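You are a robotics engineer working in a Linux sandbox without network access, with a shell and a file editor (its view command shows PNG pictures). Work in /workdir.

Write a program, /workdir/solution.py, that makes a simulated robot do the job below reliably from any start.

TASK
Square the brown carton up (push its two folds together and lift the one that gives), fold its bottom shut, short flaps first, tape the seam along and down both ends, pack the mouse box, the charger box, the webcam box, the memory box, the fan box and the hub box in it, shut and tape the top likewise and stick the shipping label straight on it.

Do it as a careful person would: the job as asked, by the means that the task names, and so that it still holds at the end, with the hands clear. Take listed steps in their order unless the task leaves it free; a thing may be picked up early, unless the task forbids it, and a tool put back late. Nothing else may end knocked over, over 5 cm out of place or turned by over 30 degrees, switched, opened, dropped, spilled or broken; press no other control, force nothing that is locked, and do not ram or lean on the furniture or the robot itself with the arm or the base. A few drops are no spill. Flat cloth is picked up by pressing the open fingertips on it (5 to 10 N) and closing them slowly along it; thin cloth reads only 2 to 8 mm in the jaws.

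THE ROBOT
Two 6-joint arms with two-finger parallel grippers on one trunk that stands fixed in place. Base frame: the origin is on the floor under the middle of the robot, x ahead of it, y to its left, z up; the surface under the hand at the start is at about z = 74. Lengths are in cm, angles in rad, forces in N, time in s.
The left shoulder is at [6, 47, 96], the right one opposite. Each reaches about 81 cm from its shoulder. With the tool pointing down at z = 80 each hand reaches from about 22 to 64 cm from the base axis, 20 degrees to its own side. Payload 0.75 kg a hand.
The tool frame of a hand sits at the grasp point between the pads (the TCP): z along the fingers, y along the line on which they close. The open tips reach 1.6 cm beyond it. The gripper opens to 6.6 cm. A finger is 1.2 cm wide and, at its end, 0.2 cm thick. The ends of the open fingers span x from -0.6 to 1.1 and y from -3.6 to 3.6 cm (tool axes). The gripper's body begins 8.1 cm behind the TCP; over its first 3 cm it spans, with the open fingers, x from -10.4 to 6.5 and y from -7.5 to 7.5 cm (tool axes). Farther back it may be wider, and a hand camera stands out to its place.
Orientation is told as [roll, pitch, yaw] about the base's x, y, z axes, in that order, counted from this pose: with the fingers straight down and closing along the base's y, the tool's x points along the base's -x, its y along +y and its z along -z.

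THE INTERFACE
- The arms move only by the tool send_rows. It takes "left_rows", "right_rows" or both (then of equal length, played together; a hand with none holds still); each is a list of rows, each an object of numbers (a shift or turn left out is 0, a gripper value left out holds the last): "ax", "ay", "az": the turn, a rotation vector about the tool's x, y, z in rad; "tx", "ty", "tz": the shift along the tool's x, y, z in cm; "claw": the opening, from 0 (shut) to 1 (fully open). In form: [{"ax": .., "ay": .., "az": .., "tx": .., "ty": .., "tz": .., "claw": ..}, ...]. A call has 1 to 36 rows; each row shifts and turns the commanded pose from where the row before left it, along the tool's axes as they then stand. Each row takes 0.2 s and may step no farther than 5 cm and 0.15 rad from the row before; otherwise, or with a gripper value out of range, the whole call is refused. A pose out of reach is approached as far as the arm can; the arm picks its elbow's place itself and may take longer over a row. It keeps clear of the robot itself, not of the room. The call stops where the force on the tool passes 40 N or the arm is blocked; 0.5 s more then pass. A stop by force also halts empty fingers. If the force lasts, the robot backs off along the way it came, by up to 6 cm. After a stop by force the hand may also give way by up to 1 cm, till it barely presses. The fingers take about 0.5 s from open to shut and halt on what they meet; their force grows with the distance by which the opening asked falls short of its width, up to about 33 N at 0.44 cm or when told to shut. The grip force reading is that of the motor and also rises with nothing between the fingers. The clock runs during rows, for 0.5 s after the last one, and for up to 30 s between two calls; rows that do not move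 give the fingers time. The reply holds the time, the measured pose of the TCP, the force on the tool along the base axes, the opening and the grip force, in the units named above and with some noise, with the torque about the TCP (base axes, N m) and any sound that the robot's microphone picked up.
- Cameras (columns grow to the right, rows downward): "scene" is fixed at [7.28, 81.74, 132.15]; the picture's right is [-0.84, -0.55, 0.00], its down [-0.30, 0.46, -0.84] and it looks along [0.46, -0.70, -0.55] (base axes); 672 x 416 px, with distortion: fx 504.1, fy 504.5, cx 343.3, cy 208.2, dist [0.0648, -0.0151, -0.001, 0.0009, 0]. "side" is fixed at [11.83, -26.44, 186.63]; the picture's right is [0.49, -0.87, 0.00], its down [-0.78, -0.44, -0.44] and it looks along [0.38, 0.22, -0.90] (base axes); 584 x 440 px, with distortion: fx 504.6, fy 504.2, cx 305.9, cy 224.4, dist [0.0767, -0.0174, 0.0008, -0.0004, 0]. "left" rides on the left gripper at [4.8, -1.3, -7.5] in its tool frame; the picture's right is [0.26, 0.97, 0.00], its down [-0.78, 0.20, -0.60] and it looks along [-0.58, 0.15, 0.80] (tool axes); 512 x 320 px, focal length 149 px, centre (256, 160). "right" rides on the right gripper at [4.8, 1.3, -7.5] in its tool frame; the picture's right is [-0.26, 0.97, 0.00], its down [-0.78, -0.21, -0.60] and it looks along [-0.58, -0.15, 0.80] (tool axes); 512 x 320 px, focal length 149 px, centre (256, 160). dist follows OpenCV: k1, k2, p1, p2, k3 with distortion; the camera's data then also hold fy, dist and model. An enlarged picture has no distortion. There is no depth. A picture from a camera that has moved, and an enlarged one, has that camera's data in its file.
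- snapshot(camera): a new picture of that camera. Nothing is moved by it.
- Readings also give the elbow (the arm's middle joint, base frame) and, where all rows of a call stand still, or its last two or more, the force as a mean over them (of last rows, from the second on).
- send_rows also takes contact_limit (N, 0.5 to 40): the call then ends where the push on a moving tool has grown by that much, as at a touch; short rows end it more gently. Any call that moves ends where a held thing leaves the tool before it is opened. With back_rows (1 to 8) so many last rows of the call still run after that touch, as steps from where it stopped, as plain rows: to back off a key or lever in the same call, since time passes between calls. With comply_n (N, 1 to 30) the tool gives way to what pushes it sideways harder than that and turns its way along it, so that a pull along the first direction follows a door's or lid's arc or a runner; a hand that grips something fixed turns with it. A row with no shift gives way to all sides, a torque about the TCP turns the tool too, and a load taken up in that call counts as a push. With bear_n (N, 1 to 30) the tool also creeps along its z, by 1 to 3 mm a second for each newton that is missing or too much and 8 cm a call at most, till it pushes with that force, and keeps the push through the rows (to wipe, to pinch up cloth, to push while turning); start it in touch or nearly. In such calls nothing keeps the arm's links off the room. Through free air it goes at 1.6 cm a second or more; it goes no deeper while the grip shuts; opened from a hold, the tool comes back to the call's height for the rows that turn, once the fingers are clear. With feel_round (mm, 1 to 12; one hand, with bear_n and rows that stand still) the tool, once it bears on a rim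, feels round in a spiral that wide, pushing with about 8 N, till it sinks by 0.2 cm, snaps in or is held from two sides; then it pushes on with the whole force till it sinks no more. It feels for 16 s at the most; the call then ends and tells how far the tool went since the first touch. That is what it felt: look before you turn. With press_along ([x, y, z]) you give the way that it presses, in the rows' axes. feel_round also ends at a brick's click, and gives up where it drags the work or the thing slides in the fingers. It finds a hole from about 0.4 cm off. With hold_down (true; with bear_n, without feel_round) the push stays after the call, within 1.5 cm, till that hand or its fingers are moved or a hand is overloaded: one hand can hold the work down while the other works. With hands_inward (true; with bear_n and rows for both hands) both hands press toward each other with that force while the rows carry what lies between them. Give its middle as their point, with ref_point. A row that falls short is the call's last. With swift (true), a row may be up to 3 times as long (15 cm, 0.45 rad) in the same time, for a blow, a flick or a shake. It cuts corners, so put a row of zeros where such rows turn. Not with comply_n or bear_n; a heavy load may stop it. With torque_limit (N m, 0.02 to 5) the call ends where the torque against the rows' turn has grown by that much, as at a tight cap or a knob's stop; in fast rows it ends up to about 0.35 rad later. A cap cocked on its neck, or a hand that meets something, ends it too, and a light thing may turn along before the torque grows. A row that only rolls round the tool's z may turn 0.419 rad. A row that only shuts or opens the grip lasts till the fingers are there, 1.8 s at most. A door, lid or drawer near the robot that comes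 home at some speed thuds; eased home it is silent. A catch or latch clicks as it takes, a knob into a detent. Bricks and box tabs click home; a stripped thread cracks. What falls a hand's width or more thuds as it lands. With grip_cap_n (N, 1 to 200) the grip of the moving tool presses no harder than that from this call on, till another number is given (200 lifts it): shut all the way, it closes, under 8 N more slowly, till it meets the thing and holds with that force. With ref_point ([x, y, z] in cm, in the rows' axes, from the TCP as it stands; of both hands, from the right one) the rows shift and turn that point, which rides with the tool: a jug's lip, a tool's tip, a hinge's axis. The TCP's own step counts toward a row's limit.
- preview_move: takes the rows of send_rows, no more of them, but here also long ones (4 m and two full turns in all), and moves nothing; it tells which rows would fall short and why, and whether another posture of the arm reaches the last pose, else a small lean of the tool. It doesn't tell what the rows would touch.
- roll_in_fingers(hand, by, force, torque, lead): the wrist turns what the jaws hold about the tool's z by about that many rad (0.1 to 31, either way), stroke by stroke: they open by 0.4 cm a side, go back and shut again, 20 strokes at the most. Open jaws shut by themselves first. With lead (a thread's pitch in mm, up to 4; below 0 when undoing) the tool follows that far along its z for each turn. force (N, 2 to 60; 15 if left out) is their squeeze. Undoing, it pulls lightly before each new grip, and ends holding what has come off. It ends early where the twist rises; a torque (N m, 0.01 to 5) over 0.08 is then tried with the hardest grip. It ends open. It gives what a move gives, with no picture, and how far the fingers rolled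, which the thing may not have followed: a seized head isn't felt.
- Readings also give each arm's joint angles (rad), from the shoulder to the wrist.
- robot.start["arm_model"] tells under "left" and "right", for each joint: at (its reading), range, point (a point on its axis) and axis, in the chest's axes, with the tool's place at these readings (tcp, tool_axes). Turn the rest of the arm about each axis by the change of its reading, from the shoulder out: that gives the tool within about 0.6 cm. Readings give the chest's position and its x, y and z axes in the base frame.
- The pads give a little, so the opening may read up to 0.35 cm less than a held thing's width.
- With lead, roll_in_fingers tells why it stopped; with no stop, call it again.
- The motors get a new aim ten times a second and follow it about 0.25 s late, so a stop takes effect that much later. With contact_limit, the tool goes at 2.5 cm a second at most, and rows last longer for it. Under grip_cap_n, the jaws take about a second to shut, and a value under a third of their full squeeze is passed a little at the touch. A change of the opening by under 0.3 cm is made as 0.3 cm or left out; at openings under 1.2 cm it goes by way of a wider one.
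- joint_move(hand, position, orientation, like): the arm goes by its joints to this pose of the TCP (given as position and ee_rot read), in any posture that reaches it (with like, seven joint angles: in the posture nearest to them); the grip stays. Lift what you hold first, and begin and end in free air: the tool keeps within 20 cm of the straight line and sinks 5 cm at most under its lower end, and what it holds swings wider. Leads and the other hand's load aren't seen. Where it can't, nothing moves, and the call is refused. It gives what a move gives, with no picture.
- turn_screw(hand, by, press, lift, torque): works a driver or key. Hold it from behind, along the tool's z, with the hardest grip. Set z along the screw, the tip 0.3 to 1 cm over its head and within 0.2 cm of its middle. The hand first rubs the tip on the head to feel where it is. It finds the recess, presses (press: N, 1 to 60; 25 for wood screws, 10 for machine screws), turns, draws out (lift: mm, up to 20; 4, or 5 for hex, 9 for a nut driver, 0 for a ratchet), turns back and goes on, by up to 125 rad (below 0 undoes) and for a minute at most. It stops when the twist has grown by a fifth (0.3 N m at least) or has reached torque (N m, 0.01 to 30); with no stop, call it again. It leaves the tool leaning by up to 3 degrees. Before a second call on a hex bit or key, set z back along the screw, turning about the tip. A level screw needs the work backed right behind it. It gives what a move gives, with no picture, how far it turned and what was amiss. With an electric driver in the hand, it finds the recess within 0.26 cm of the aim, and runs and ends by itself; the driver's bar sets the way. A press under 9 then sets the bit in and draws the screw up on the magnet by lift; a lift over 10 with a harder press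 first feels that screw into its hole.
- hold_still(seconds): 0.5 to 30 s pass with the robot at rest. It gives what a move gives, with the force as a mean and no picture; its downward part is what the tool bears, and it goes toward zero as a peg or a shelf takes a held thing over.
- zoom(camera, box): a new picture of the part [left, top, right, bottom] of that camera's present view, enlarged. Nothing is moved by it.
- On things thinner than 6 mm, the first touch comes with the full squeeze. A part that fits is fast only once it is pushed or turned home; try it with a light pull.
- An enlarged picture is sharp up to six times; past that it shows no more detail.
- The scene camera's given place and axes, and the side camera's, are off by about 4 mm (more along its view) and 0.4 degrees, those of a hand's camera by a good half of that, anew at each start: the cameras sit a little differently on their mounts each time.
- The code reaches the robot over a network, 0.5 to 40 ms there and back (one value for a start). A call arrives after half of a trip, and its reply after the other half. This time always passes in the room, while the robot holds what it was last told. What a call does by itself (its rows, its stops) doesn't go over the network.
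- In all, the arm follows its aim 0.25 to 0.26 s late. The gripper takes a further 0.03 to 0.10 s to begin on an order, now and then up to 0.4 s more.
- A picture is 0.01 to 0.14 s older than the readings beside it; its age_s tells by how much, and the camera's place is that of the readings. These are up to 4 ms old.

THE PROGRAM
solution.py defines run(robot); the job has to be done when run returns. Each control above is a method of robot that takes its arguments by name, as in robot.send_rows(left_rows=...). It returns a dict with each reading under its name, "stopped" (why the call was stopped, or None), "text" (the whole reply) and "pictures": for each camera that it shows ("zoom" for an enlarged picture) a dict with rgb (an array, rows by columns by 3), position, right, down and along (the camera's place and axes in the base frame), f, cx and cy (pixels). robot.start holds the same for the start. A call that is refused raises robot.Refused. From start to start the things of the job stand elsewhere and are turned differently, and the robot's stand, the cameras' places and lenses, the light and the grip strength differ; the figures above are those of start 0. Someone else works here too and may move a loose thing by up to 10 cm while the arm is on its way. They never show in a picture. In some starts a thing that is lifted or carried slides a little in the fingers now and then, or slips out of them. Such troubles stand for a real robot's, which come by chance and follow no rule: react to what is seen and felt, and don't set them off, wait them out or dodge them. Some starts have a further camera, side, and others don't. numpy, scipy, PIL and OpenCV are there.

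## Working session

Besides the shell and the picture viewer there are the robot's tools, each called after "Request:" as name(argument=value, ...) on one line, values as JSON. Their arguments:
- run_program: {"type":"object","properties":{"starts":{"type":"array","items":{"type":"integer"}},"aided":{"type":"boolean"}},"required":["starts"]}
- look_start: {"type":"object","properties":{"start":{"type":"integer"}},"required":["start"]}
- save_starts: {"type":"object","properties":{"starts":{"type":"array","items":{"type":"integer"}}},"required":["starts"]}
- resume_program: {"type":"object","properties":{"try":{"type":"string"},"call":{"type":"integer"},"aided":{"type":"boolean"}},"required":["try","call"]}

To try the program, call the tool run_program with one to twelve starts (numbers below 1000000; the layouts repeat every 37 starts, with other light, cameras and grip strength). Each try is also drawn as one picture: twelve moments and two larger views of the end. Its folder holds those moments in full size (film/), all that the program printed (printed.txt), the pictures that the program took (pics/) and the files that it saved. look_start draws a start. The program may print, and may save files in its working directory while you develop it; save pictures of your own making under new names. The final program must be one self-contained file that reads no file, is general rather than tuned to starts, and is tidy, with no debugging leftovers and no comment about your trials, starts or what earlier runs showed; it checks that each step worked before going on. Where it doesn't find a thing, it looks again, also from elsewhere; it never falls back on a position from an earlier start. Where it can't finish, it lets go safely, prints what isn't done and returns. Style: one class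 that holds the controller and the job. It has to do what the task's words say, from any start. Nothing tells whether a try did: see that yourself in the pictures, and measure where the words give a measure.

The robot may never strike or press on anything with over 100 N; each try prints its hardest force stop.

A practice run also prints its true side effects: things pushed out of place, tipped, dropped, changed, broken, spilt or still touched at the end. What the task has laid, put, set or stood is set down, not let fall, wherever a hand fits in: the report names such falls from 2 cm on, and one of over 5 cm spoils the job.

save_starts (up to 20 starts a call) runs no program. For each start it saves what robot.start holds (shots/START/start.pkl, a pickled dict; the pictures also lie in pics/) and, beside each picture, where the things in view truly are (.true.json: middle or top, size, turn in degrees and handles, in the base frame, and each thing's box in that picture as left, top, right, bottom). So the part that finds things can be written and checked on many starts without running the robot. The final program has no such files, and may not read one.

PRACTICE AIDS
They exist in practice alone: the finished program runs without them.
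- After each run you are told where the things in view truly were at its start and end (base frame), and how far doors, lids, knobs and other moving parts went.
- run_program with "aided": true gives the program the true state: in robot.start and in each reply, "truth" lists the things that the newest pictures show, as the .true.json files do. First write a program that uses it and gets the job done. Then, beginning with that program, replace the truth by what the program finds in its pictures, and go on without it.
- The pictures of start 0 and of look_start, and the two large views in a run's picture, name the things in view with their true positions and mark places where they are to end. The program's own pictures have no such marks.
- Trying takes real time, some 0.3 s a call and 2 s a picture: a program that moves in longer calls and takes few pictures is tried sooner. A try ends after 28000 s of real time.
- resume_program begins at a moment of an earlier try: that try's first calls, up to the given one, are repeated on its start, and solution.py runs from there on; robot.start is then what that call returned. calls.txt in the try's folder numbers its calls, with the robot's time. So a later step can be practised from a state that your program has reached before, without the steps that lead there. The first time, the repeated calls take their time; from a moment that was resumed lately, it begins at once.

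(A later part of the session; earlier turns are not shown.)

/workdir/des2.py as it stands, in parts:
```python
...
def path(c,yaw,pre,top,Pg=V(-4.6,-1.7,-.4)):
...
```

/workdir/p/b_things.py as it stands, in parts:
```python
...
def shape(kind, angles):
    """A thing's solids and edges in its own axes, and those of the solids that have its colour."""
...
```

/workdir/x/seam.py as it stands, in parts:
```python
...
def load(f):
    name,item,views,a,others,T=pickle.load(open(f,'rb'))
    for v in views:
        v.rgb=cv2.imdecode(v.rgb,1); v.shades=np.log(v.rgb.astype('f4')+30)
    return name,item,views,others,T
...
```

Request:
run_program(starts=[200,201,202,203,204,205,206,207,208,209])

```text
start 200: the program ran to its end; ended at 1197 s after 818 calls; force stops 0; side effects: none; picture: runs/097_start200/film.png
truly, at the start (base frame, cm): mouse box middle [32.5, 26.8, 75.9], turned 0.0 degrees; brown carton inside top [41.9, 5.9, 82.3], turned -119.0 degrees; charger box middle [49.2, 41.5, 75.7], turned 121.0 degrees; webcam box middle [62.8, 17.0, 76.3], turned -119.0 degrees; memory box middle [62.8, 28.3, 75.0], turned -22.0 degrees; fan box middle [52.7, 23.8, 75.2], turned 63.0 degrees; hub box middle [72.4, 21.7, 75.2], turned -163.0 degrees; shipping label middle [55.5, -49.7, 81.5], turned -103.0 degrees; brown carton back bottom flap middle [30.1, -5.8, 75.1], turned to 0.0 degrees (shut 90.0, open 0.0); brown carton right bottom flap middle [29.0, -8.7, 74.5], turned to -0.0 degrees (shut 90.0, open 0.0); brown carton back wall middle [38.1, -10.2, 75.1], turned to 178.0 degrees (shut 90.0, open 0.0); brown carton right wall middle [36.6, -12.9, 74.5], turned to 2.0 degrees (shut 90.0, open 0.0); brown carton left bottom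 flap middle [39.6, 10.6, 74.8], turned to 0.0 degrees (shut 90.0, open 0.0); brown carton front bottom flap middle [37.8, 8.2, 74.2], turned to 0.0 degrees (shut 90.0, open 0.0); brown carton back top flap middle [46.1, -14.6, 75.1], turned to 0.0 degrees (shut 90.0, open 0.0); brown carton left wall middle [47.2, 6.4, 74.8], turned to 2.0 degrees (shut 90.0, open 0.0)
truly, at the end (base frame, cm): brown carton middle [37.8, -13.0, 79.2], turned 179.0 degrees; mouse box middle [38.1, -7.7, 76.2], turned 179.0 degrees; brown carton inside top [37.9, -4.8, 74.8], turned 179.0 degrees; charger box middle [37.6, -7.3, 79.8], turned 179.0 degrees; webcam box middle [38.3, 0.3, 76.8], turned 86.0 degrees; memory box middle [31.7, -6.4, 75.7], turned -1.0 degrees; fan box middle [44.9, -8.8, 75.9], turned 90.0 degrees; hub box middle [43.8, -1.9, 75.9], turned -5.0 degrees; shipping label middle [38.1, -9.0, 84.5], turned -91.0 degrees; label feeder middle [58.0, -50.2, 77.7], turned -103.0 degrees; red tape gun middle [47.0, -28.3, 76.9], turned 2.0 degrees
truly, parts that move: brown carton back bottom flap turns from 90 (shut) to 0 (open) degrees: 0 at the start, -3.1 to 90.3 on the way, 90 at the end; brown carton right bottom flap turns from 90 (shut) to 0 (open) degrees: -0 at the start, -0 to 140.9 on the way, 89.7 at the end; brown carton back wall turns from 90 (shut) to 0 (open) degrees: 178 at the start, 45 to 178 on the way, 90.1 at the end; brown carton right wall turns from 90 (shut) to 0 (open) degrees: 2 at the start, 2 to 135 on the way, 89.9 at the end; brown carton left bottom flap turns from 90 (shut) to 0 (open) degrees: 0 at the start, -0.7 to 142.7 on the way, 89.7 at the end; brown carton front bottom flap turns from 90 (shut) to 0 (open) degrees: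 0 at the start, -1.3 to 90.3 on the way, 90 at the end; brown carton back top flap turns from 90 (shut) to 0 (open) degrees: 0 at the start, -150.8 to 90.3 on the way, 90.2 at the end; brown carton left wall turns from 90 (shut) to 0 (open) degrees: 2 at the start, 2 to 99.9 on the way, 89.9 at the end

start 201: the program ran to its end; ended at 1112 s after 738 calls; force stops 0; side effects: none; picture: runs/097_start201/film.png
truly, at the start (base frame, cm): brown carton middle [43.0, 13.0, 74.2], turned -90.0 degrees; mouse box middle [56.6, 30.5, 75.9], turned -157.0 degrees; brown carton inside top [38.5, 13.0, 82.3], turned -90.0 degrees; charger box middle [33.8, 48.8, 75.7], turned 165.0 degrees; webcam box middle [44.8, 39.6, 76.3], turned 3.0 degrees; memory box middle [50.3, 49.8, 75.0], turned -117.0 degrees; fan box middle [36.1, 37.4, 75.2], turned -172.0 degrees; hub box middle [61.4, 16.2, 75.2], turned 112.0 degrees; shipping label middle [53.5, -37.5, 81.5], turned -90.0 degrees; brown carton back bottom flap middle [33.9, -3.0, 75.1], turned to 0.0 degrees (shut 90.0, open 0.0); brown carton front bottom flap middle [33.9, 13.0, 74.2], turned to 0.0 degrees (shut 90.0, open 0.0); brown carton back wall middle [43.0, -3.0, 75.1], turned to 178.0 degrees (shut 90.0, open 0.0); brown carton left bottom flap middle [34.3, 16.0, 74.8], turned to 0.0 degrees (shut 90.0, open 0.0); brown carton left wall middle [43.0, 16.0, 74.8], turned to 2.0 degrees (shut 90.0, open 0.0); brown carton back top flap middle [52.1, -3.0, 75.1], turned to 0.0 degrees (shut 90.0, open 0.0); brown carton front top flap middle [52.1, 13.0, 74.2], turned to 0.0 degrees (shut 90.0, open 0.0)
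truly, at the end (base frame, cm): brown carton middle [37.6, -13.0, 79.2], turned -180.0 degrees; mouse box middle [37.3, -8.0, 76.2], turned 1.0 degrees; brown carton inside top [37.6, -4.8, 74.8], turned -180.0 degrees; charger box middle [37.7, -7.0, 79.8], turned -179.0 degrees; webcam box middle [37.9, 0.2, 76.8], turned -89.0 degrees; memory box middle [31.4, -6.3, 75.7], turned 2.0 degrees; fan box middle [44.6, -8.4, 75.9], turned -91.0 degrees; hub box middle [43.5, -1.6, 75.9], turned -1.0 degrees; shipping label middle [37.4, -8.7, 84.5], turned -89.0 degrees; label feeder middle [56.2, -37.5, 77.7], turned -90.0 degrees
truly, parts that move: brown carton back bottom flap turns from 90 (shut) to 0 (open) degrees: 0 at the start, -3 to 90.3 on the way, 90 at the end; brown carton front bottom flap turns from 90 (shut) to 0 (open) degrees: 0 at the start, -1.8 to 90.3 on the way, 90 at the end; brown carton back wall turns from 90 (shut) to 0 (open) degrees: 178 at the start, 45 to 178 on the way, 90.1 at the end; brown carton left bottom flap turns from 90 (shut) to 0 (open) degrees: 0 at the start, 0 to 142.3 on the way, 89.7 at the end; brown carton left wall turns from 90 (shut) to 0 (open) degrees: 2 at the start, 2 to 100.4 on the way, 89.9 at the end; brown carton back top flap turns from 90 (shut) to 0 (open) degrees: 0 at the start, -151.9 to 90.3 on the way, 90.2 at the end; brown carton front top flap turns from 90 (shut) to 0 (open) degrees: 0 at the start, -152.1 to 90.3 on the way, 90.2 at the end; brown carton left top flap turns from 90 (shut) to 0 (open) degrees: 0 at the start, 0 to 146.1 on the way, 89.9 at the end

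start 202: the program ran to its end; ended at 1151 s after 779 calls; force stops 0; side effects: none; picture: runs/097_start202/film.png
truly, at the start (base frame, cm): brown carton middle [38.0, 1.4, 74.2], turned -70.0 degrees; mouse box middle [41.7, 23.3, 75.9], turned 121.0 degrees; brown carton inside top [33.8, -0.1, 82.3], turned -70.0 degrees; charger box middle [51.3, 36.1, 75.7], turned -39.0 degrees; webcam box middle [57.0, 5.4, 76.3], turned -175.0 degrees; memory box middle [59.5, 19.9, 75.0], turned -35.0 degrees; fan box middle [73.7, 27.9, 75.2], turned 95.0 degrees; hub box middle [61.5, 42.2, 75.2], turned -169.0 degrees; shipping label middle [57.7, -50.2, 81.5], turned -95.0 degrees; brown carton back bottom flap middle [34.8, -16.7, 75.1], turned to 0.0 degrees (shut 90.0, open 0.0); brown carton back wall middle [43.4, -13.6, 75.1], turned to 178.0 degrees (shut 90.0, open 0.0); brown carton right bottom flap middle [36.2, -19.4, 74.5], turned to -0.0 degrees (shut 90.0, open 0.0); brown carton front bottom flap middle [29.4, -1.6, 74.2], turned to 0.0 degrees (shut 90.0, open 0.0); brown carton left bottom flap middle [28.8, 1.3, 74.8], turned to 0.0 degrees (shut 90.0, open 0.0); brown carton right wall middle [44.5, -16.5, 74.5], turned to 2.0 degrees (shut 90.0, open 0.0); brown carton left wall middle [37.0, 4.3, 74.8], turned to 2.0 degrees (shut 90.0, open 0.0)
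truly, at the end (base frame, cm): brown carton middle [38.0, -14.1, 79.2], turned -180.0 degrees; mouse box middle [37.8, -9.1, 76.2], turned -179.0 degrees; brown carton inside top [37.9, -5.9, 74.8], turned -180.0 degrees; charger box middle [38.3, -8.4, 79.8], turned 1.0 degrees; webcam box middle [38.0, -0.9, 77.0], turned 89.0 degrees; memory box middle [31.4, -7.4, 75.7], turned -1.0 degrees; fan box middle [44.8, -9.9, 75.9], turned 179.0 degrees; hub box middle [43.3, -2.4, 75.9], turned -1.0 degrees; shipping label middle [38.0, -10.1, 84.5], turned -90.0 degrees; red tape gun middle [44.2, -33.7, 76.9], turned 3.0 degrees; label feeder middle [60.3, -50.4, 77.7], turned -95.0 degrees
truly, parts that move: brown carton back bottom flap turns from 90 (shut) to 0 (open) degrees: 0 at the start, -3.1 to 90.3 on the way, 90 at the end; brown carton back wall turns from 90 (shut) to 0 (open) degrees: 178 at the start, 45 to 178 on the way, 90.4 at the end; brown carton right bottom flap turns from 90 (shut) to 0 (open) degrees: -0 at the start, -0 to 141.9 on the way, 89.7 at the end; brown carton front bottom flap turns from 90 (shut) to 0 (open) degrees: 0 at the start, -0.7 to 90.3 on the way, 90 at the end; brown carton left bottom flap turns from 90 (shut) to 0 (open) degrees: 0 at the start, 0 to 142.6 on the way, 89.7 at the end; brown carton right wall turns from 90 (shut) to 0 (open) degrees: 2 at the start, 2 to 135 on the way, 89.6 at the end; brown carton left wall turns from 90 (shut) to 0 (open) degrees: 2 at the start, 2 to 100.1 on the way, 89.6 at the end; brown carton left top flap turns from 90 (shut) to 0 (open) degrees: 0 at the start, 0 to 144.2 on the way, 89.9 at the end

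start 203: the program ran to its end; ended at 1249 s after 834 calls; force stops 0; side effects: none; picture: runs/097_start203/film.png
truly, at the start (base frame, cm): brown carton middle [39.7, 4.2, 74.2], turned -82.0 degrees; mouse box middle [33.6, 25.1, 75.9], turned -134.0 degrees; brown carton inside top [35.2, 3.5, 82.3], turned -82.0 degrees; charger box middle [67.0, 28.7, 75.7], turned 20.0 degrees; webcam box middle [54.6, 21.1, 76.3], turned 82.0 degrees; memory box middle [36.2, 38.2, 75.0], turned 90.0 degrees; fan box middle [52.5, 29.7, 75.2], turned 177.0 degrees; hub box middle [44.5, 24.7, 75.2], turned 158.0 degrees; shipping label middle [54.1, -50.1, 81.5], turned -54.0 degrees; brown carton back bottom flap middle [32.8, -12.9, 75.1], turned to 0.0 degrees (shut 90.0, open 0.0); brown carton back wall middle [41.9, -11.7, 75.1], turned to 178.0 degrees (shut 90.0, open 0.0); brown carton front bottom flap middle [30.6, 2.9, 74.2], turned to 0.0 degrees (shut 90.0, open 0.0); brown carton left bottom flap middle [30.6, 5.9, 74.8], turned to 0.0 degrees (shut 90.0, open 0.0); brown carton left wall middle [39.2, 7.2, 74.8], turned to 2.0 degrees (shut 90.0, open 0.0); brown carton back top flap middle [50.9, -10.4, 75.1], turned to 0.0 degrees (shut 90.0, open 0.0); brown carton front top flap middle [48.7, 5.4, 74.2], turned to 0.0 degrees (shut 90.0, open 0.0)
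truly, at the end (base frame, cm): brown carton middle [35.4, -13.4, 79.2], turned 173.0 degrees; mouse box middle [35.9, -8.5, 76.2], turned -7.0 degrees; brown carton inside top [36.3, -5.3, 74.8], turned 173.0 degrees; charger box middle [35.7, -8.4, 79.8], turned 173.0 degrees; webcam box middle [36.9, -0.8, 77.0], turned -95.0 degrees; memory box middle [29.4, -6.6, 75.7], turned 174.0 degrees; fan box middle [42.5, -10.7, 75.9], turned -7.0 degrees; hub box middle [42.4, -2.8, 75.9], turned 167.0 degrees; shipping label middle [36.1, -9.1, 84.5], turned -96.0 degrees; label feeder middle [56.2, -48.6, 77.7], turned -54.0 degrees; red tape gun middle [44.1, -30.5, 76.9], turned 5.0 degrees
truly, parts that move: brown carton back bottom flap turns from 90 (shut) to 0 (open) degrees: 0 at the start, -2.7 to 90.3 on the way, 90 at the end; brown carton back wall turns from 90 (shut) to 0 (open) degrees: 178 at the start, 45 to 178 on the way, 90.2 at the end; brown carton front bottom flap turns from 90 (shut) to 0 (open) degrees: 0 at the start, -1.1 to 90.3 on the way, 90 at the end; brown carton left bottom flap turns from 90 (shut) to 0 (open) degrees: 0 at the start, 0 to 142.2 on the way, 89.7 at the end; brown carton left wall turns from 90 (shut) to 0 (open) degrees: 2 at the start, 2 to 99.4 on the way, 89.8 at the end; brown carton back top flap turns from 90 (shut) to 0 (open) degrees: 0 at the start, -149.1 to 90.4 on the way, 90.2 at the end; brown carton front top flap turns from 90 (shut) to 0 (open) degrees: 0 at the start, -155.6 to 90.3 on the way, 90.2 at the end; brown carton left top flap turns from 90 (shut) to 0 (open) degrees: 0 at the start, 0 to 145.7 on the way, 90 at the end
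Trouble: a pose is out of reach
Trouble: the long flaps do not shut

start 204: the program ran to its end; ended at 1157 s after 774 calls; force stops 0; side effects: none; picture: runs/097_start204/film.png
truly, at the start (base frame, cm): brown carton middle [29.0, 15.2, 74.2], turned -82.0 degrees; mouse box middle [58.6, 12.4, 75.9], turned 23.0 degrees; brown carton inside top [24.6, 14.6, 82.3], turned -82.0 degrees; charger box middle [38.5, 45.0, 75.7], turned 37.0 degrees; webcam box middle [52.2, -2.4, 76.3], turned -170.0 degrees; memory box middle [55.6, 53.1, 75.0], turned -70.0 degrees; fan box middle [41.4, 32.0, 75.2], turned 136.0 degrees; hub box middle [58.2, 42.4, 75.2], turned -130.0 degrees; shipping label middle [43.7, -37.6, 81.5], turned -109.0 degrees; brown carton back wall middle [31.1, -0.7, 75.1], turned to 178.0 degrees (shut 90.0, open 0.0); brown carton back bottom flap middle [22.1, -1.9, 75.1], turned to 0.0 degrees (shut 90.0, open 0.0); brown carton back top flap middle [40.2, 0.5, 75.1], turned to 0.0 degrees (shut 90.0, open 0.0); brown carton front bottom flap middle [19.9, 14.0, 74.2], turned to 0.0 degrees (shut 90.0, open 0.0); brown carton left wall middle [28.6, 18.2, 74.8], turned to 2.0 degrees (shut 90.0, open 0.0); brown carton left bottom flap middle [19.9, 17.0, 74.8], turned to 0.0 degrees (shut 90.0, open 0.0); brown carton front top flap middle [38.0, 16.4, 74.2], turned to 0.0 degrees (shut 90.0, open 0.0)
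truly, at the end (base frame, cm): brown carton middle [37.8, -11.8, 79.2], turned 179.0 degrees; mouse box middle [37.8, -6.5, 76.2], turned 179.0 degrees; brown carton inside top [37.9, -3.6, 74.8], turned 179.0 degrees; charger box middle [37.9, -6.1, 79.8], turned 180.0 degrees; webcam box middle [38.2, 1.5, 77.0], turned 89.0 degrees; memory box middle [31.7, -5.1, 75.7], turned -2.0 degrees; fan box middle [44.8, -7.5, 75.9], turned -91.0 degrees; hub box middle [43.8, -0.4, 75.9], turned -2.0 degrees; shipping label middle [38.1, -7.3, 84.5], turned -90.0 degrees; label feeder middle [46.2, -38.4, 77.7], turned -109.0 degrees
truly, parts that move: brown carton back wall turns from 90 (shut) to 0 (open) degrees: 178 at the start, 45 to 178 on the way, 90.1 at the end; brown carton back bottom flap turns from 90 (shut) to 0 (open) degrees: 0 at the start, -2.6 to 90.3 on the way, 90 at the end; brown carton back top flap turns from 90 (shut) to 0 (open) degrees: 0 at the start, -151.3 to 90.3 on the way, 90.1 at the end; brown carton front bottom flap turns from 90 (shut) to 0 (open) degrees: 0 at the start, -1.2 to 90.3 on the way, 90 at the end; brown carton left wall turns from 90 (shut) to 0 (open) degrees: 2 at the start, 2 to 97.9 on the way, 89.9 at the end; brown carton left bottom flap turns from 90 (shut) to 0 (open) degrees: 0 at the start, 0 to 143.7 on the way, 89.7 at the end; brown carton front top flap turns from 90 (shut) to 0 (open) degrees: 0 at the start, -153.8 to 90.3 on the way, 90.2 at the end; brown carton left top flap turns from 90 (shut) to 0 (open) degrees: 0 at the start, 0 to 146.1 on the way, 89.9 at the end

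start 205: the program ran to its end; ended at 1148 s after 767 calls; force stops 0; side effects: none; picture: runs/097_start205/film.png
truly, at the start (base frame, cm): mouse box middle [31.9, 41.3, 75.9], turned -144.0 degrees; brown carton inside top [40.2, 19.1, 82.3], turned -95.0 degrees; charger box middle [34.3, 55.1, 75.7], turned -114.0 degrees; webcam box middle [65.0, 35.7, 76.3], turned 151.0 degrees; memory box middle [52.9, 51.4, 75.0], turned -70.0 degrees; fan box middle [48.2, 37.6, 75.2], turned 77.0 degrees; hub box middle [63.6, 14.7, 75.2], turned -59.0 degrees; shipping label middle [47.0, -41.0, 81.5], turned -63.0 degrees; brown carton back bottom flap middle [34.1, 3.6, 75.1], turned to 0.0 degrees (shut 90.0, open 0.0); brown carton right bottom flap middle [34.2, 0.5, 74.5], turned to -0.0 degrees (shut 90.0, open 0.0); brown carton back wall middle [43.2, 2.8, 75.1], turned to 178.0 degrees (shut 90.0, open 0.0); brown carton right wall middle [43.0, -0.3, 74.5], turned to 2.0 degrees (shut 90.0, open 0.0); brown carton front bottom flap middle [35.5, 19.5, 74.2], turned to 0.0 degrees (shut 90.0, open 0.0); brown carton left bottom flap middle [36.2, 22.5, 74.8], turned to 0.0 degrees (shut 90.0, open 0.0); brown carton back top flap middle [52.3, 2.0, 75.1], turned to 0.0 degrees (shut 90.0, open 0.0); brown carton right top flap middle [51.7, -1.0, 74.5], turned to -0.0 degrees (shut 90.0, open 0.0)
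truly, at the end (base frame, cm): brown carton middle [37.4, -12.6, 79.2], turned 179.0 degrees; mouse box middle [37.3, -7.4, 76.2], turned 0.0 degrees; brown carton inside top [37.5, -4.5, 74.8], turned 179.0 degrees; charger box middle [37.3, -7.0, 79.8], turned -1.0 degrees; webcam box middle [37.9, 0.6, 77.0], turned -91.0 degrees; memory box middle [31.0, -5.8, 75.7], turned 1.0 degrees; fan box middle [44.4, -8.4, 75.9], turned -179.0 degrees; hub box middle [43.3, -1.1, 75.9], turned -180.0 degrees; shipping label middle [37.5, -8.5, 84.5], turned -90.0 degrees; label feeder middle [49.3, -39.8, 77.7], turned -63.0 degrees
truly, parts that move: brown carton back bottom flap turns from 90 (shut) to 0 (open) degrees: 0 at the start, -2.5 to 90.3 on the way, 90 at the end; brown carton right bottom flap turns from 90 (shut) to 0 (open) degrees: -0 at the start, -0 to 141.8 on the way, 89.7 at the end; brown carton back wall turns from 90 (shut) to 0 (open) degrees: 178 at the start, 45 to 178 on the way, 90.2 at the end; brown carton right wall turns from 90 (shut) to 0 (open) degrees: 2 at the start, 2 to 135 on the way, 89.8 at the end; brown carton front bottom flap turns from 90 (shut) to 0 (open) degrees: 0 at the start, -0.8 to 90.3 on the way, 90 at the end; brown carton left bottom flap turns from 90 (shut) to 0 (open) degrees: 0 at the start, 0 to 141.3 on the way, 89.7 at the end; brown carton back top flap turns from 90 (shut) to 0 (open) degrees: 0 at the start, -149.6 to 90.3 on the way, 90.2 at the end; brown carton right top flap turns from 90 (shut) to 0 (open) degrees: -0 at the start, -0 to 146.9 on the way, 89.9 at the end

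start 206: the program ran to its end; ended at 1183 s after 822 calls; force stops 0; side effects: none; picture: runs/097_start206/film.png
truly, at the start (base frame, cm): brown carton middle [41.9, 10.7, 74.2], turned -77.0 degrees; mouse box middle [39.5, 31.9, 75.9], turned -16.0 degrees; brown carton inside top [37.5, 9.7, 82.3], turned -77.0 degrees; charger box middle [38.0, 44.1, 75.7], turned -176.0 degrees; webcam box middle [62.2, 36.6, 76.3], turned -172.0 degrees; memory box middle [57.4, 47.3, 75.0], turned -39.0 degrees; fan box middle [30.2, 32.5, 75.2], turned 97.0 degrees; hub box middle [57.3, 20.4, 75.2], turned -128.0 degrees; shipping label middle [62.7, -38.5, 81.5], turned -101.0 degrees; brown carton back bottom flap middle [36.5, -6.9, 75.1], turned to 0.0 degrees (shut 90.0, open 0.0); brown carton front bottom flap middle [33.0, 8.7, 74.2], turned to 0.0 degrees (shut 90.0, open 0.0); brown carton left bottom flap middle [32.7, 11.7, 74.8], turned to 0.0 degrees (shut 90.0, open 0.0); brown carton back wall middle [45.4, -4.8, 75.1], turned to 178.0 degrees (shut 90.0, open 0.0); brown carton left wall middle [41.2, 13.7, 74.8], turned to 2.0 degrees (shut 90.0, open 0.0); brown carton back top flap middle [54.3, -2.8, 75.1], turned to 0.0 degrees (shut 90.0, open 0.0); brown carton front top flap middle [50.8, 12.8, 74.2], turned to 0.0 degrees (shut 90.0, open 0.0)
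truly, at the end (base frame, cm): brown carton middle [38.7, -12.5, 79.2], turned 179.0 degrees; mouse box middle [38.7, -6.5, 76.2], turned -180.0 degrees; brown carton inside top [38.8, -4.3, 74.8], turned 179.0 degrees; charger box middle [38.5, -6.7, 79.8], turned 0.0 degrees; webcam box middle [38.5, 1.1, 77.8], turned 89.0 degrees; memory box middle [32.2, -5.8, 75.7], turned 1.0 degrees; fan box middle [45.5, -8.0, 75.9], turned -178.0 degrees; hub box middle [44.3, -1.0, 75.9], turned -1.0 degrees; shipping label middle [39.0, -8.3, 84.5], turned -90.0 degrees
truly, parts that move: brown carton back bottom flap turns from 90 (shut) to 0 (open) degrees: 0 at the start, -2.5 to 90.3 on the way, 90 at the end; brown carton front bottom flap turns from 90 (shut) to 0 (open) degrees: 0 at the start, -0.8 to 90.3 on the way, 90 at the end; brown carton left bottom flap turns from 90 (shut) to 0 (open) degrees: 0 at the start, 0 to 141.6 on the way, 89.7 at the end; brown carton back wall turns from 90 (shut) to 0 (open) degrees: 178 at the start, 45 to 178 on the way, 90.2 at the end; brown carton left wall turns from 90 (shut) to 0 (open) degrees: 2 at the start, 2 to 99.1 on the way, 89.8 at the end; brown carton back top flap turns from 90 (shut) to 0 (open) degrees: 0 at the start, -151.3 to 90.3 on the way, 90.2 at the end; brown carton front top flap turns from 90 (shut) to 0 (open) degrees: 0 at the start, -147.4 to 90.3 on the way, 90.2 at the end; brown carton left top flap turns from 90 (shut) to 0 (open) degrees: 0 at the start, 0 to 143.2 on the way, 89.9 at the end
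Trouble: the arm stopped short (stopped in row 1 (left hand): the held thing left the tool; the commanded pose is now the measured one)

start 207: the program ran to its end; ended at 1187 s after 781 calls; force stops 0; side effects: none; picture: runs/097_start207/film.png
truly, at the start (base frame, cm): brown carton middle [43.0, -2.0, 74.2], turned -90.0 degrees; mouse box middle [38.1, 36.1, 75.9], turned -75.0 degrees; brown carton inside top [38.5, -2.0, 82.3], turned -90.0 degrees; charger box middle [31.3, 15.4, 75.7], turned 94.0 degrees; webcam box middle [64.8, 10.8, 76.3], turned -74.0 degrees; memory box middle [55.9, 32.7, 75.0], turned -70.0 degrees; fan box middle [50.2, 18.0, 75.2], turned -156.0 degrees; hub box middle [63.0, 23.4, 75.2], turned -169.0 degrees; shipping label middle [53.5, -52.5, 81.5], turned -90.0 degrees; brown carton back bottom flap middle [33.9, -18.0, 75.1], turned to 0.0 degrees (shut 90.0, open 0.0); brown carton left bottom flap middle [34.3, 1.0, 74.8], turned to 0.0 degrees (shut 90.0, open 0.0); brown carton back wall middle [43.0, -18.0, 75.1], turned to 178.0 degrees (shut 90.0, open 0.0); brown carton front bottom flap middle [33.9, -2.0, 74.2], turned to 0.0 degrees (shut 90.0, open 0.0); brown carton left wall middle [43.0, 1.0, 74.8], turned to 2.0 degrees (shut 90.0, open 0.0); brown carton back top flap middle [52.1, -18.0, 75.1], turned to 0.0 degrees (shut 90.0, open 0.0); brown carton left top flap middle [51.7, 1.0, 74.8], turned to 0.0 degrees (shut 90.0, open 0.0)
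truly, at the end (base frame, cm): brown carton middle [37.5, -13.2, 79.2], turned -180.0 degrees; mouse box middle [37.4, -7.9, 76.2], turned 0.0 degrees; brown carton inside top [37.5, -5.0, 74.8], turned -180.0 degrees; charger box middle [37.6, -7.4, 79.8], turned -179.0 degrees; webcam box middle [37.6, -0.1, 77.0], turned 92.0 degrees; memory box middle [31.0, -6.5, 75.7], turned 1.0 degrees; fan box middle [44.3, -8.9, 75.9], turned -89.0 degrees; hub box middle [43.5, -1.8, 75.9], turned -3.0 degrees; shipping label middle [37.7, -9.0, 84.5], turned -87.0 degrees; red tape gun middle [44.9, -37.5, 76.9], turned 0.0 degrees; label feeder middle [56.1, -52.5, 77.7], turned -90.0 degrees
truly, parts that move: brown carton back bottom flap turns from 90 (shut) to 0 (open) degrees: 0 at the start, -2.6 to 90.3 on the way, 90 at the end; brown carton left bottom flap turns from 90 (shut) to 0 (open) degrees: 0 at the start, 0 to 142.7 on the way, 89.7 at the end; brown carton back wall turns from 90 (shut) to 0 (open) degrees: 178 at the start, 45 to 178 on the way, 90.2 at the end; brown carton front bottom flap turns from 90 (shut) to 0 (open) degrees: 0 at the start, -0.6 to 90.3 on the way, 90 at the end; brown carton left wall turns from 90 (shut) to 0 (open) degrees: 2 at the start, 2 to 99.5 on the way, 89.8 at the end; brown carton back top flap turns from 90 (shut) to 0 (open) degrees: 0 at the start, -148 to 90.3 on the way, 90.2 at the end; brown carton left top flap turns from 90 (shut) to 0 (open) degrees: 0 at the start, 0 to 145 on the way, 89.9 at the end; brown carton front top flap turns from 90 (shut) to 0 (open) degrees: 0 at the start, -153.6 to 90.3 on the way, 90.2 at the end
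Trouble: the webcam box is not in the fingers
Trouble: the webcam box is not in the fingers

start 208: the program ran to its end; ended at 1274 s after 839 calls; force stops 1, the hardest at 40 N; side effects: none; picture: runs/097_start208/film.png
truly, at the start (base frame, cm): brown carton middle [32.9, 5.0, 74.2], turned -71.0 degrees; mouse box middle [36.3, 25.4, 75.9], turned -112.0 degrees; brown carton inside top [28.7, 3.6, 82.3], turned -71.0 degrees; charger box middle [30.2, 39.8, 75.7], turned -144.0 degrees; webcam box middle [51.9, 42.7, 76.3], turned -151.0 degrees; memory box middle [63.7, 35.4, 75.0], turned 159.0 degrees; fan box middle [58.0, 16.7, 75.2], turned 65.0 degrees; hub box middle [48.3, 20.9, 75.2], turned -58.0 degrees; shipping label middle [54.4, -45.6, 81.5], turned -67.0 degrees; brown carton back bottom flap middle [29.5, -13.0, 75.1], turned to 0.0 degrees (shut 90.0, open 0.0); brown carton back wall middle [38.2, -10.1, 75.1], turned to 178.0 degrees (shut 90.0, open 0.0); brown carton front bottom flap middle [24.3, 2.1, 74.2], turned to 0.0 degrees (shut 90.0, open 0.0); brown carton left bottom flap middle [23.7, 5.0, 74.8], turned to 0.0 degrees (shut 90.0, open 0.0); brown carton left wall middle [32.0, 7.9, 74.8], turned to 2.0 degrees (shut 90.0, open 0.0); brown carton back top flap middle [46.8, -7.1, 75.1], turned to 0.0 degrees (shut 90.0, open 0.0); brown carton front top flap middle [41.6, 8.0, 74.2], turned to 0.0 degrees (shut 90.0, open 0.0)
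truly, at the end (base frame, cm): brown carton middle [37.6, -14.4, 79.2], turned 180.0 degrees; mouse box middle [37.3, -9.2, 76.2], turned -1.0 degrees; charger box middle [37.8, -8.8, 79.8], turned 0.0 degrees; webcam box middle [38.0, -1.0, 77.0], turned 89.0 degrees; memory box middle [31.3, -7.5, 75.7], turned -180.0 degrees; fan box middle [44.2, -10.4, 75.9], turned 2.0 degrees; hub box middle [43.9, -3.2, 75.9], turned -3.0 degrees; shipping label middle [37.9, -10.1, 84.5], turned -87.0 degrees; label feeder middle [56.8, -44.6, 77.7], turned -67.0 degrees; red tape gun middle [43.1, -25.4, 76.9], turned 3.0 degrees
truly, parts that move: brown carton back bottom flap turns from 90 (shut) to 0 (open) degrees: 0 at the start, -2.6 to 90.3 on the way, 90 at the end; brown carton back wall turns from 90 (shut) to 0 (open) degrees: 178 at the start, 45 to 178 on the way, 89.9 at the end; brown carton front bottom flap turns from 90 (shut) to 0 (open) degrees: 0 at the start, -0.2 to 90.3 on the way, 90 at the end; brown carton left bottom flap turns from 90 (shut) to 0 (open) degrees: 0 at the start, 0 to 141.9 on the way, 89.7 at the end; brown carton left wall turns from 90 (shut) to 0 (open) degrees: 2 at the start, 2 to 100.1 on the way, 90.1 at the end; brown carton back top flap turns from 90 (shut) to 0 (open) degrees: 0 at the start, -151.2 to 90.3 on the way, 90.2 at the end; brown carton front top flap turns from 90 (shut) to 0 (open) degrees: 0 at the start, -150.8 to 90.3 on the way, 90.2 at the end; brown carton left top flap turns from 90 (shut) to 0 (open) degrees: 0 at the start, 0 to 143.2 on the way, 89.9 at the end
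Trouble: the arm stopped short (stopped in row 20 (right hand): the force on the tool passed its limit at 40 N (the readings are from after the stop); the commanded pose is now the measured one)
Trouble: a pose is out of reach

start 209: the program ran to its end; ended at 1131 s after 716 calls; force stops 0; side effects: none; picture: runs/097_start209/film.png
truly, at the start (base frame, cm): brown carton middle [43.0, 11.5, 74.2], turned -75.0 degrees; mouse box middle [39.5, 38.6, 75.9], turned -145.0 degrees; brown carton inside top [38.6, 10.4, 82.3], turned -75.0 degrees; charger box middle [58.6, 39.7, 75.7], turned 105.0 degrees; webcam box middle [53.5, 31.7, 76.3], turned -97.0 degrees; memory box middle [58.7, 53.3, 75.0], turned -113.0 degrees; fan box middle [33.8, 50.3, 75.2], turned 13.0 degrees; hub box middle [44.3, 51.2, 75.2], turned -122.0 degrees; shipping label middle [51.9, -41.0, 81.5], turned -76.0 degrees; brown carton front bottom flap middle [34.1, 9.2, 74.2], turned to 0.0 degrees (shut 90.0, open 0.0); brown carton left bottom flap middle [33.7, 12.2, 74.8], turned to 0.0 degrees (shut 90.0, open 0.0); brown carton back bottom flap middle [38.1, -6.2, 75.1], turned to 0.0 degrees (shut 90.0, open 0.0); brown carton left wall middle [42.2, 14.4, 74.8], turned to 2.0 degrees (shut 90.0, open 0.0); brown carton back wall middle [47.0, -3.9, 75.1], turned to 178.0 degrees (shut 90.0, open 0.0); brown carton left top flap middle [50.7, 16.6, 74.8], turned to 0.0 degrees (shut 90.0, open 0.0); brown carton front top flap middle [51.8, 13.8, 74.2], turned to 0.0 degrees (shut 90.0, open 0.0)
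truly, at the end (base frame, cm): brown carton middle [37.5, -13.4, 79.2], turned 180.0 degrees; mouse box middle [37.6, -8.3, 76.2], turned 0.0 degrees; brown carton inside top [37.6, -5.2, 74.8], turned 180.0 degrees; charger box middle [37.6, -7.5, 79.8], turned 179.0 degrees; webcam box middle [37.6, -0.2, 77.0], turned 93.0 degrees; memory box middle [31.4, -6.8, 75.7], turned 0.0 degrees; fan box middle [44.3, -8.8, 75.9], turned 179.0 degrees; hub box middle [43.2, -2.2, 75.9], turned -4.0 degrees; shipping label middle [37.8, -9.1, 84.5], turned -89.0 degrees; label feeder middle [54.5, -40.4, 77.7], turned -76.0 degrees
truly, parts that move: brown carton front bottom flap turns from 90 (shut) to 0 (open) degrees: 0 at the start, -1.4 to 90.3 on the way, 90 at the end; brown carton left bottom flap turns from 90 (shut) to 0 (open) degrees: 0 at the start, 0 to 141.5 on the way, 89.7 at the end; brown carton back bottom flap turns from 90 (shut) to 0 (open) degrees: 0 at the start, -2.8 to 90.3 on the way, 90 at the end; brown carton left wall turns from 90 (shut) to 0 (open) degrees: 2 at the start, 2 to 97.4 on the way, 89.8 at the end; brown carton back wall turns from 90 (shut) to 0 (open) degrees: 178 at the start, 45 to 178 on the way, 90.2 at the end; brown carton left top flap turns from 90 (shut) to 0 (open) degrees: 0 at the start, 0 to 145.2 on the way, 89.9 at the end; brown carton front top flap turns from 90 (shut) to 0 (open) degrees: 0 at the start, -152.2 to 90.3 on the way, 90.2 at the end; brown carton back top flap turns from 90 (shut) to 0 (open) degrees: 0 at the start, -153.8 to 90.3 on the way, 90.2 at the end
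```

```bash
cd /workdir && cp solution.py /workdir/x/final_097.py && ls runs/097_start200 && ls runs/097_start200/film && ls runs/097_start200/pics | wc -l && ls runs/097_start200/pics | tail -20 && cat m.py && for s in 203 206 207 208; do echo $s; cat runs/097_start$s/printed.txt; done; head -5 runs/097_start200/calls.txt
```

```text
calls.txt
film
film.png
pics
printed.txt
solution.py
00_0s.png
01_42s.png
02_79s.png
03_148s.png
04_213s.png
05_295s.png
06_371s.png
07_535s.png
08_738s.png
09_911s.png
10_1066s.png
11_1197s.png
680
845_zoom.json
845_zoom.png
846_zoom.json
846_zoom.png
847_zoom.json
847_zoom.png
860_zoom.json
860_zoom.png
861_zoom.json
861_zoom.png
862_zoom.json
862_zoom.png
870_zoom.json
870_zoom.png
871_zoom.json
871_zoom.png
872_zoom.json
872_zoom.png
873_zoom.json
873_zoom.png
import sys,glob,cv2,numpy as np,os
run=sorted(glob.glob('/workdir/runs/*'),key=os.path.getmtime)[-1]
a=sys.argv[1:]
if a and os.path.isdir('/workdir/runs/'+a[0]): run='/workdir/runs/'+a.pop(0)
cols=int(a[0]); w=int(a[1]); fs=[]
for pat in a[2:]: fs+=sorted(glob.glob(run+'/'+pat))
ims=[]
for f in fs:
    im=cv2.imread(f); im=cv2.resize(im,(w,int(w*im.shape[0]/im.shape[1])),interpolation=cv2.INTER_AREA if im.shape[1]>w else cv2.INTER_CUBIC); cv2.putText(im,os.path.basename(f)[:-4],(3,14),0,.5,(0,0,255),1); ims.append(im)
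h=max(i.shape[0] for i in ims); ims=[np.pad(i,((0,h-i.shape[0]),(0,0),(0,0))) for i in ims]
while len(ims)%cols: ims.append(np.zeros_like(ims[0]))
cv2.imwrite('/workdir/v/m.png',np.vstack([np.hstack(ims[i:i+cols]) for i in range(0,len(ims),cols)])); print(run,len(fs))
203
Trouble: a pose is out of reach
Trouble: the long flaps do not shut
206
Trouble: the arm stopped short (stopped in row 1 (left hand): the held thing left the tool; the commanded pose is now the measured one)
207
Trouble: the webcam box is not in the fingers
Trouble: the webcam box is not in the fingers
208
Trouble: the arm stopped short (stopped in row 20 (right hand): the force on the tool passed its limit at 40 N (the readings are from after the stop); the commanded pose is now the measured one)
Trouble: a pose is out of reach
1 0.8 s joint_move
2 1.5 s joint_move
3 4.3 s send_rows
4 8.2 s send_rows
5 8.2 s zoom
```

View /workdir/runs/097_start200/film.png

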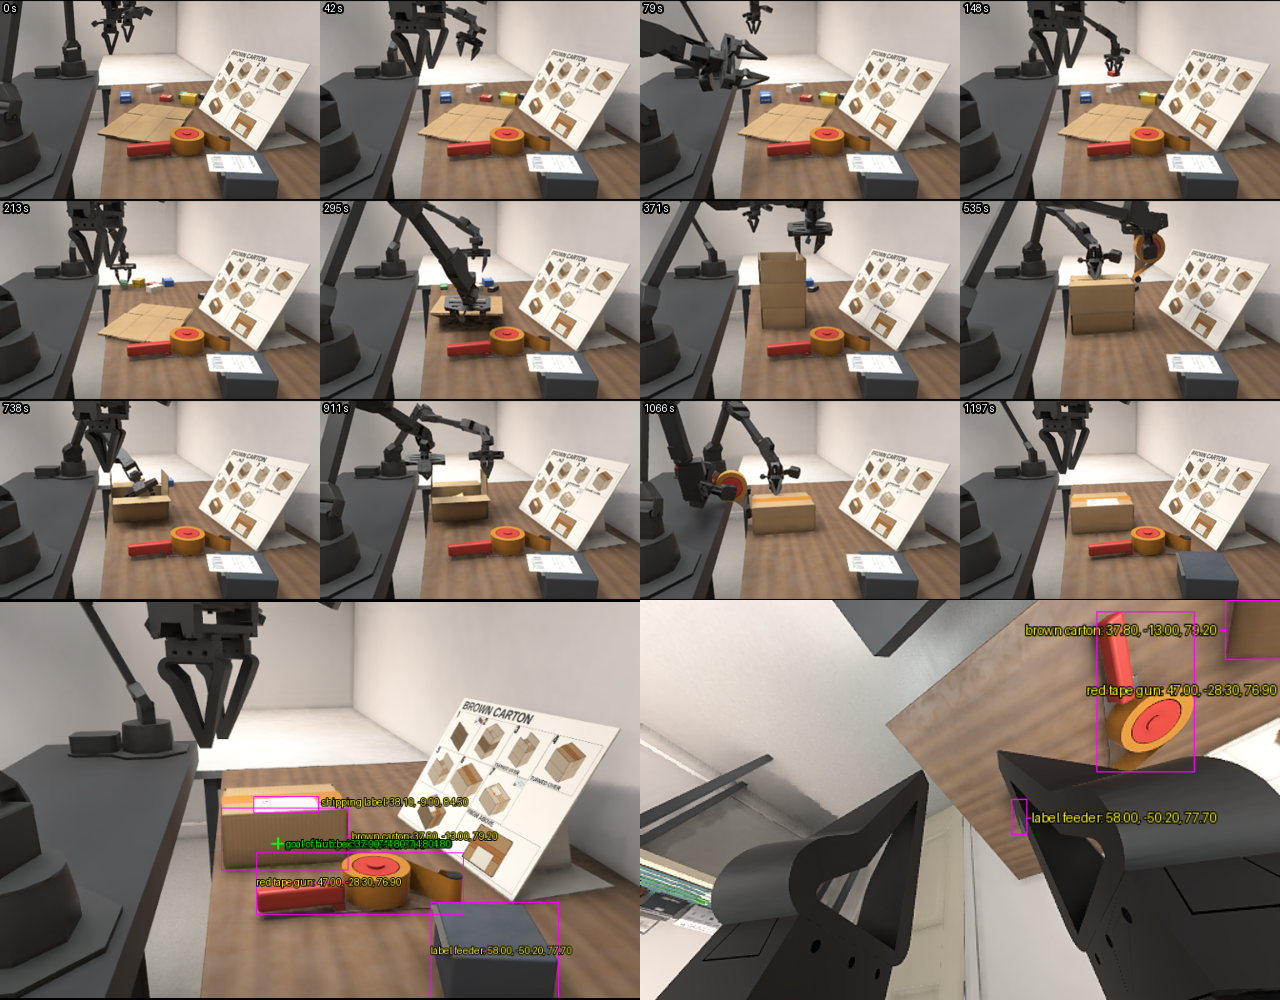

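```bash
cd /workdir && cat runs/097_start200/pics/873_zoom.json; echo; tail -130 runs/097_start200/calls.txt | awk '{printf "%s:%s ", $1, substr($4,1,4)}'; echo; ls runs/097_start200/pics | grep png | tail -45 | tr '\n' ' '
```

```text
{"position": [10.13, 19.22, 183.71], "right": [-0.4421, -0.8969, 0.0], "down": [-0.8486, 0.4183, -0.3239], "along": [0.2905, -0.1432, -0.9461], "f": 2130.5, "cx": 34.8, "cy": 293.9, "age_s": 0.06}
689:zoom 690:zoom 691:send 692:zoom 693:zoom 694:zoom 695:send 696:zoom 697:zoom 698:zoom 699:send 700:send 701:send 702:send 703:zoom 704:zoom 705:zoom 706:zoom 707:zoom 708:send 709:send 710:send 711:send 712:send 713:send 714:send 715:send 716:send 717:zoom 718:zoom 719:zoom 720:send 721:send 722:send 723:zoom 724:zoom 725:zoom 726:send 727:send 728:send 729:send 730:send 731:send 732:send 733:send 734:send 735:send 736:send 737:send 738:send 739:send 740:send 741:zoom 742:zoom 743:zoom 744:send 745:send 746:send 747:zoom 748:zoom 749:zoom 750:send 751:send 752:send 753:send 754:zoom 755:zoom 756:zoom 757:send 758:send 759:send 760:send 761:zoom 762:zoom 763:zoom 764:zoom 765:zoom 766:send 767:send 768:zoom 769:send 770:zoom 771:send 772:zoom 773:send 774:zoom 775:zoom 776:send 777:zoom 778:zoom 779:zoom 780:send 781:send 782:send 783:send 784:send 785:send 786:send 787:send 788:send 789:send 790:zoom 791:zoom 792:zoom 793:zoom 794:send 795:send 796:send 797:send 798:send 799:send 800:send 801:send 802:send 803:send 804:send 805:send 806:zoom 807:zoom 808:zoom 809:send 810:send 811:send 812:send 813:send 814:send 815:zoom 816:zoom 817:zoom 818:zoom 
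749_zoom.png 755_zoom.png 756_zoom.png 757_zoom.png 758_zoom.png 759_zoom.png 769_zoom.png 770_zoom.png 771_zoom.png 775_zoom.png 776_zoom.png 777_zoom.png 793_zoom.png 794_zoom.png 795_zoom.png 800_zoom.png 801_zoom.png 802_zoom.png 807_zoom.png 808_zoom.png 809_zoom.png 814_zoom.png 815_zoom.png 816_zoom.png 817_zoom.png 818_zoom.png 821_zoom.png 823_zoom.png 825_zoom.png 827_zoom.png 828_zoom.png 830_zoom.png 831_zoom.png 832_zoom.png 844_zoom.png 845_zoom.png 846_zoom.png 847_zoom.png 860_zoom.png 861_zoom.png 862_zoom.png 870_zoom.png 871_zoom.png 872_zoom.png 873_zoom.png 
```

```bash
cd /workdir && cat > ver.py <<'E'
"""python3 ver.py RUN [starts...] -> v/ver.png : per start the tape close-ups (bottom, top) and the last picture"""
import sys,glob,json,cv2,numpy as np,os,re
run=sys.argv[1]; only=sys.argv[2:]
W,H=int(os.environ.get('W',215)),int(os.environ.get('H',170))
rows=[]
for d in sorted(glob.glob('/workdir/runs/%s_start*'%run),key=lambda d:int(d.split('start')[1])):
    st=d.split('start')[1]
    if only and st not in only: continue
    calls=[l.split() for l in open(d+'/calls.txt')]
    pics=sorted(glob.glob(d+'/pics/*_zoom.png'),key=lambda f:int(os.path.basename(f).split('_')[0]))
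    groups=[];k=0;prev=False
    for c in calls:
        z=c[3].startswith('zoom')
        if z:
            if not prev: groups.append([])
            groups[-1].append((pics[k],float(c[1]))); k+=1
        prev=z
    def single(g):
        p=json.load(open(g[0][0][:-4]+'.json'))['position']
        return len(g)==1 and 10<p[0]<75 and -35<p[1]<15 and p[2]<118 and g[0][1]>300
    sets=[];cur=[]
    for g in groups:
        if single(g): cur.append(g[0][0])
        elif cur:
            if len(cur)>=2: sets.append(cur)
            cur=[]
    chosen=[]
    for s in sets: chosen+=(s+[None]*3)[:3]
    last=[p for p,_ in groups[-1]][-1]
    if len(sets)!=2: print(st,'sets',[len(s) for s in sets])
    chosen=(chosen[:3]+chosen[-3:]+[None]*6)[:6]+[last]
    ims=[]
    for f in chosen:
        im=cv2.imread(f) if f else np.zeros((H,W,3),'u1')
        if f and f!=last:
            j=json.load(open(f[:-4]+'.json')); a=np.degrees(np.arctan2(j['right'][2],-j['down'][2]))
            im=cv2.warpAffine(im,cv2.getRotationMatrix2D((im.shape[1]/2,im.shape[0]/2),a,1),im.shape[1::-1])
        ims.append(cv2.resize(im,(W,H),interpolation=cv2.INTER_AREA))
    row=np.hstack(ims); cv2.putText(row,st,(3,16),0,.6,(0,0,255),2); rows.append(row)
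cv2.imwrite('/workdir/v/ver.png',np.vstack(rows))
E
python3 ver.py 097 200 201 202 203 204 && cp v/ver.png v/ver1.png && python3 ver.py 097 205 206 207 208 209
```

```text
(no output)
```

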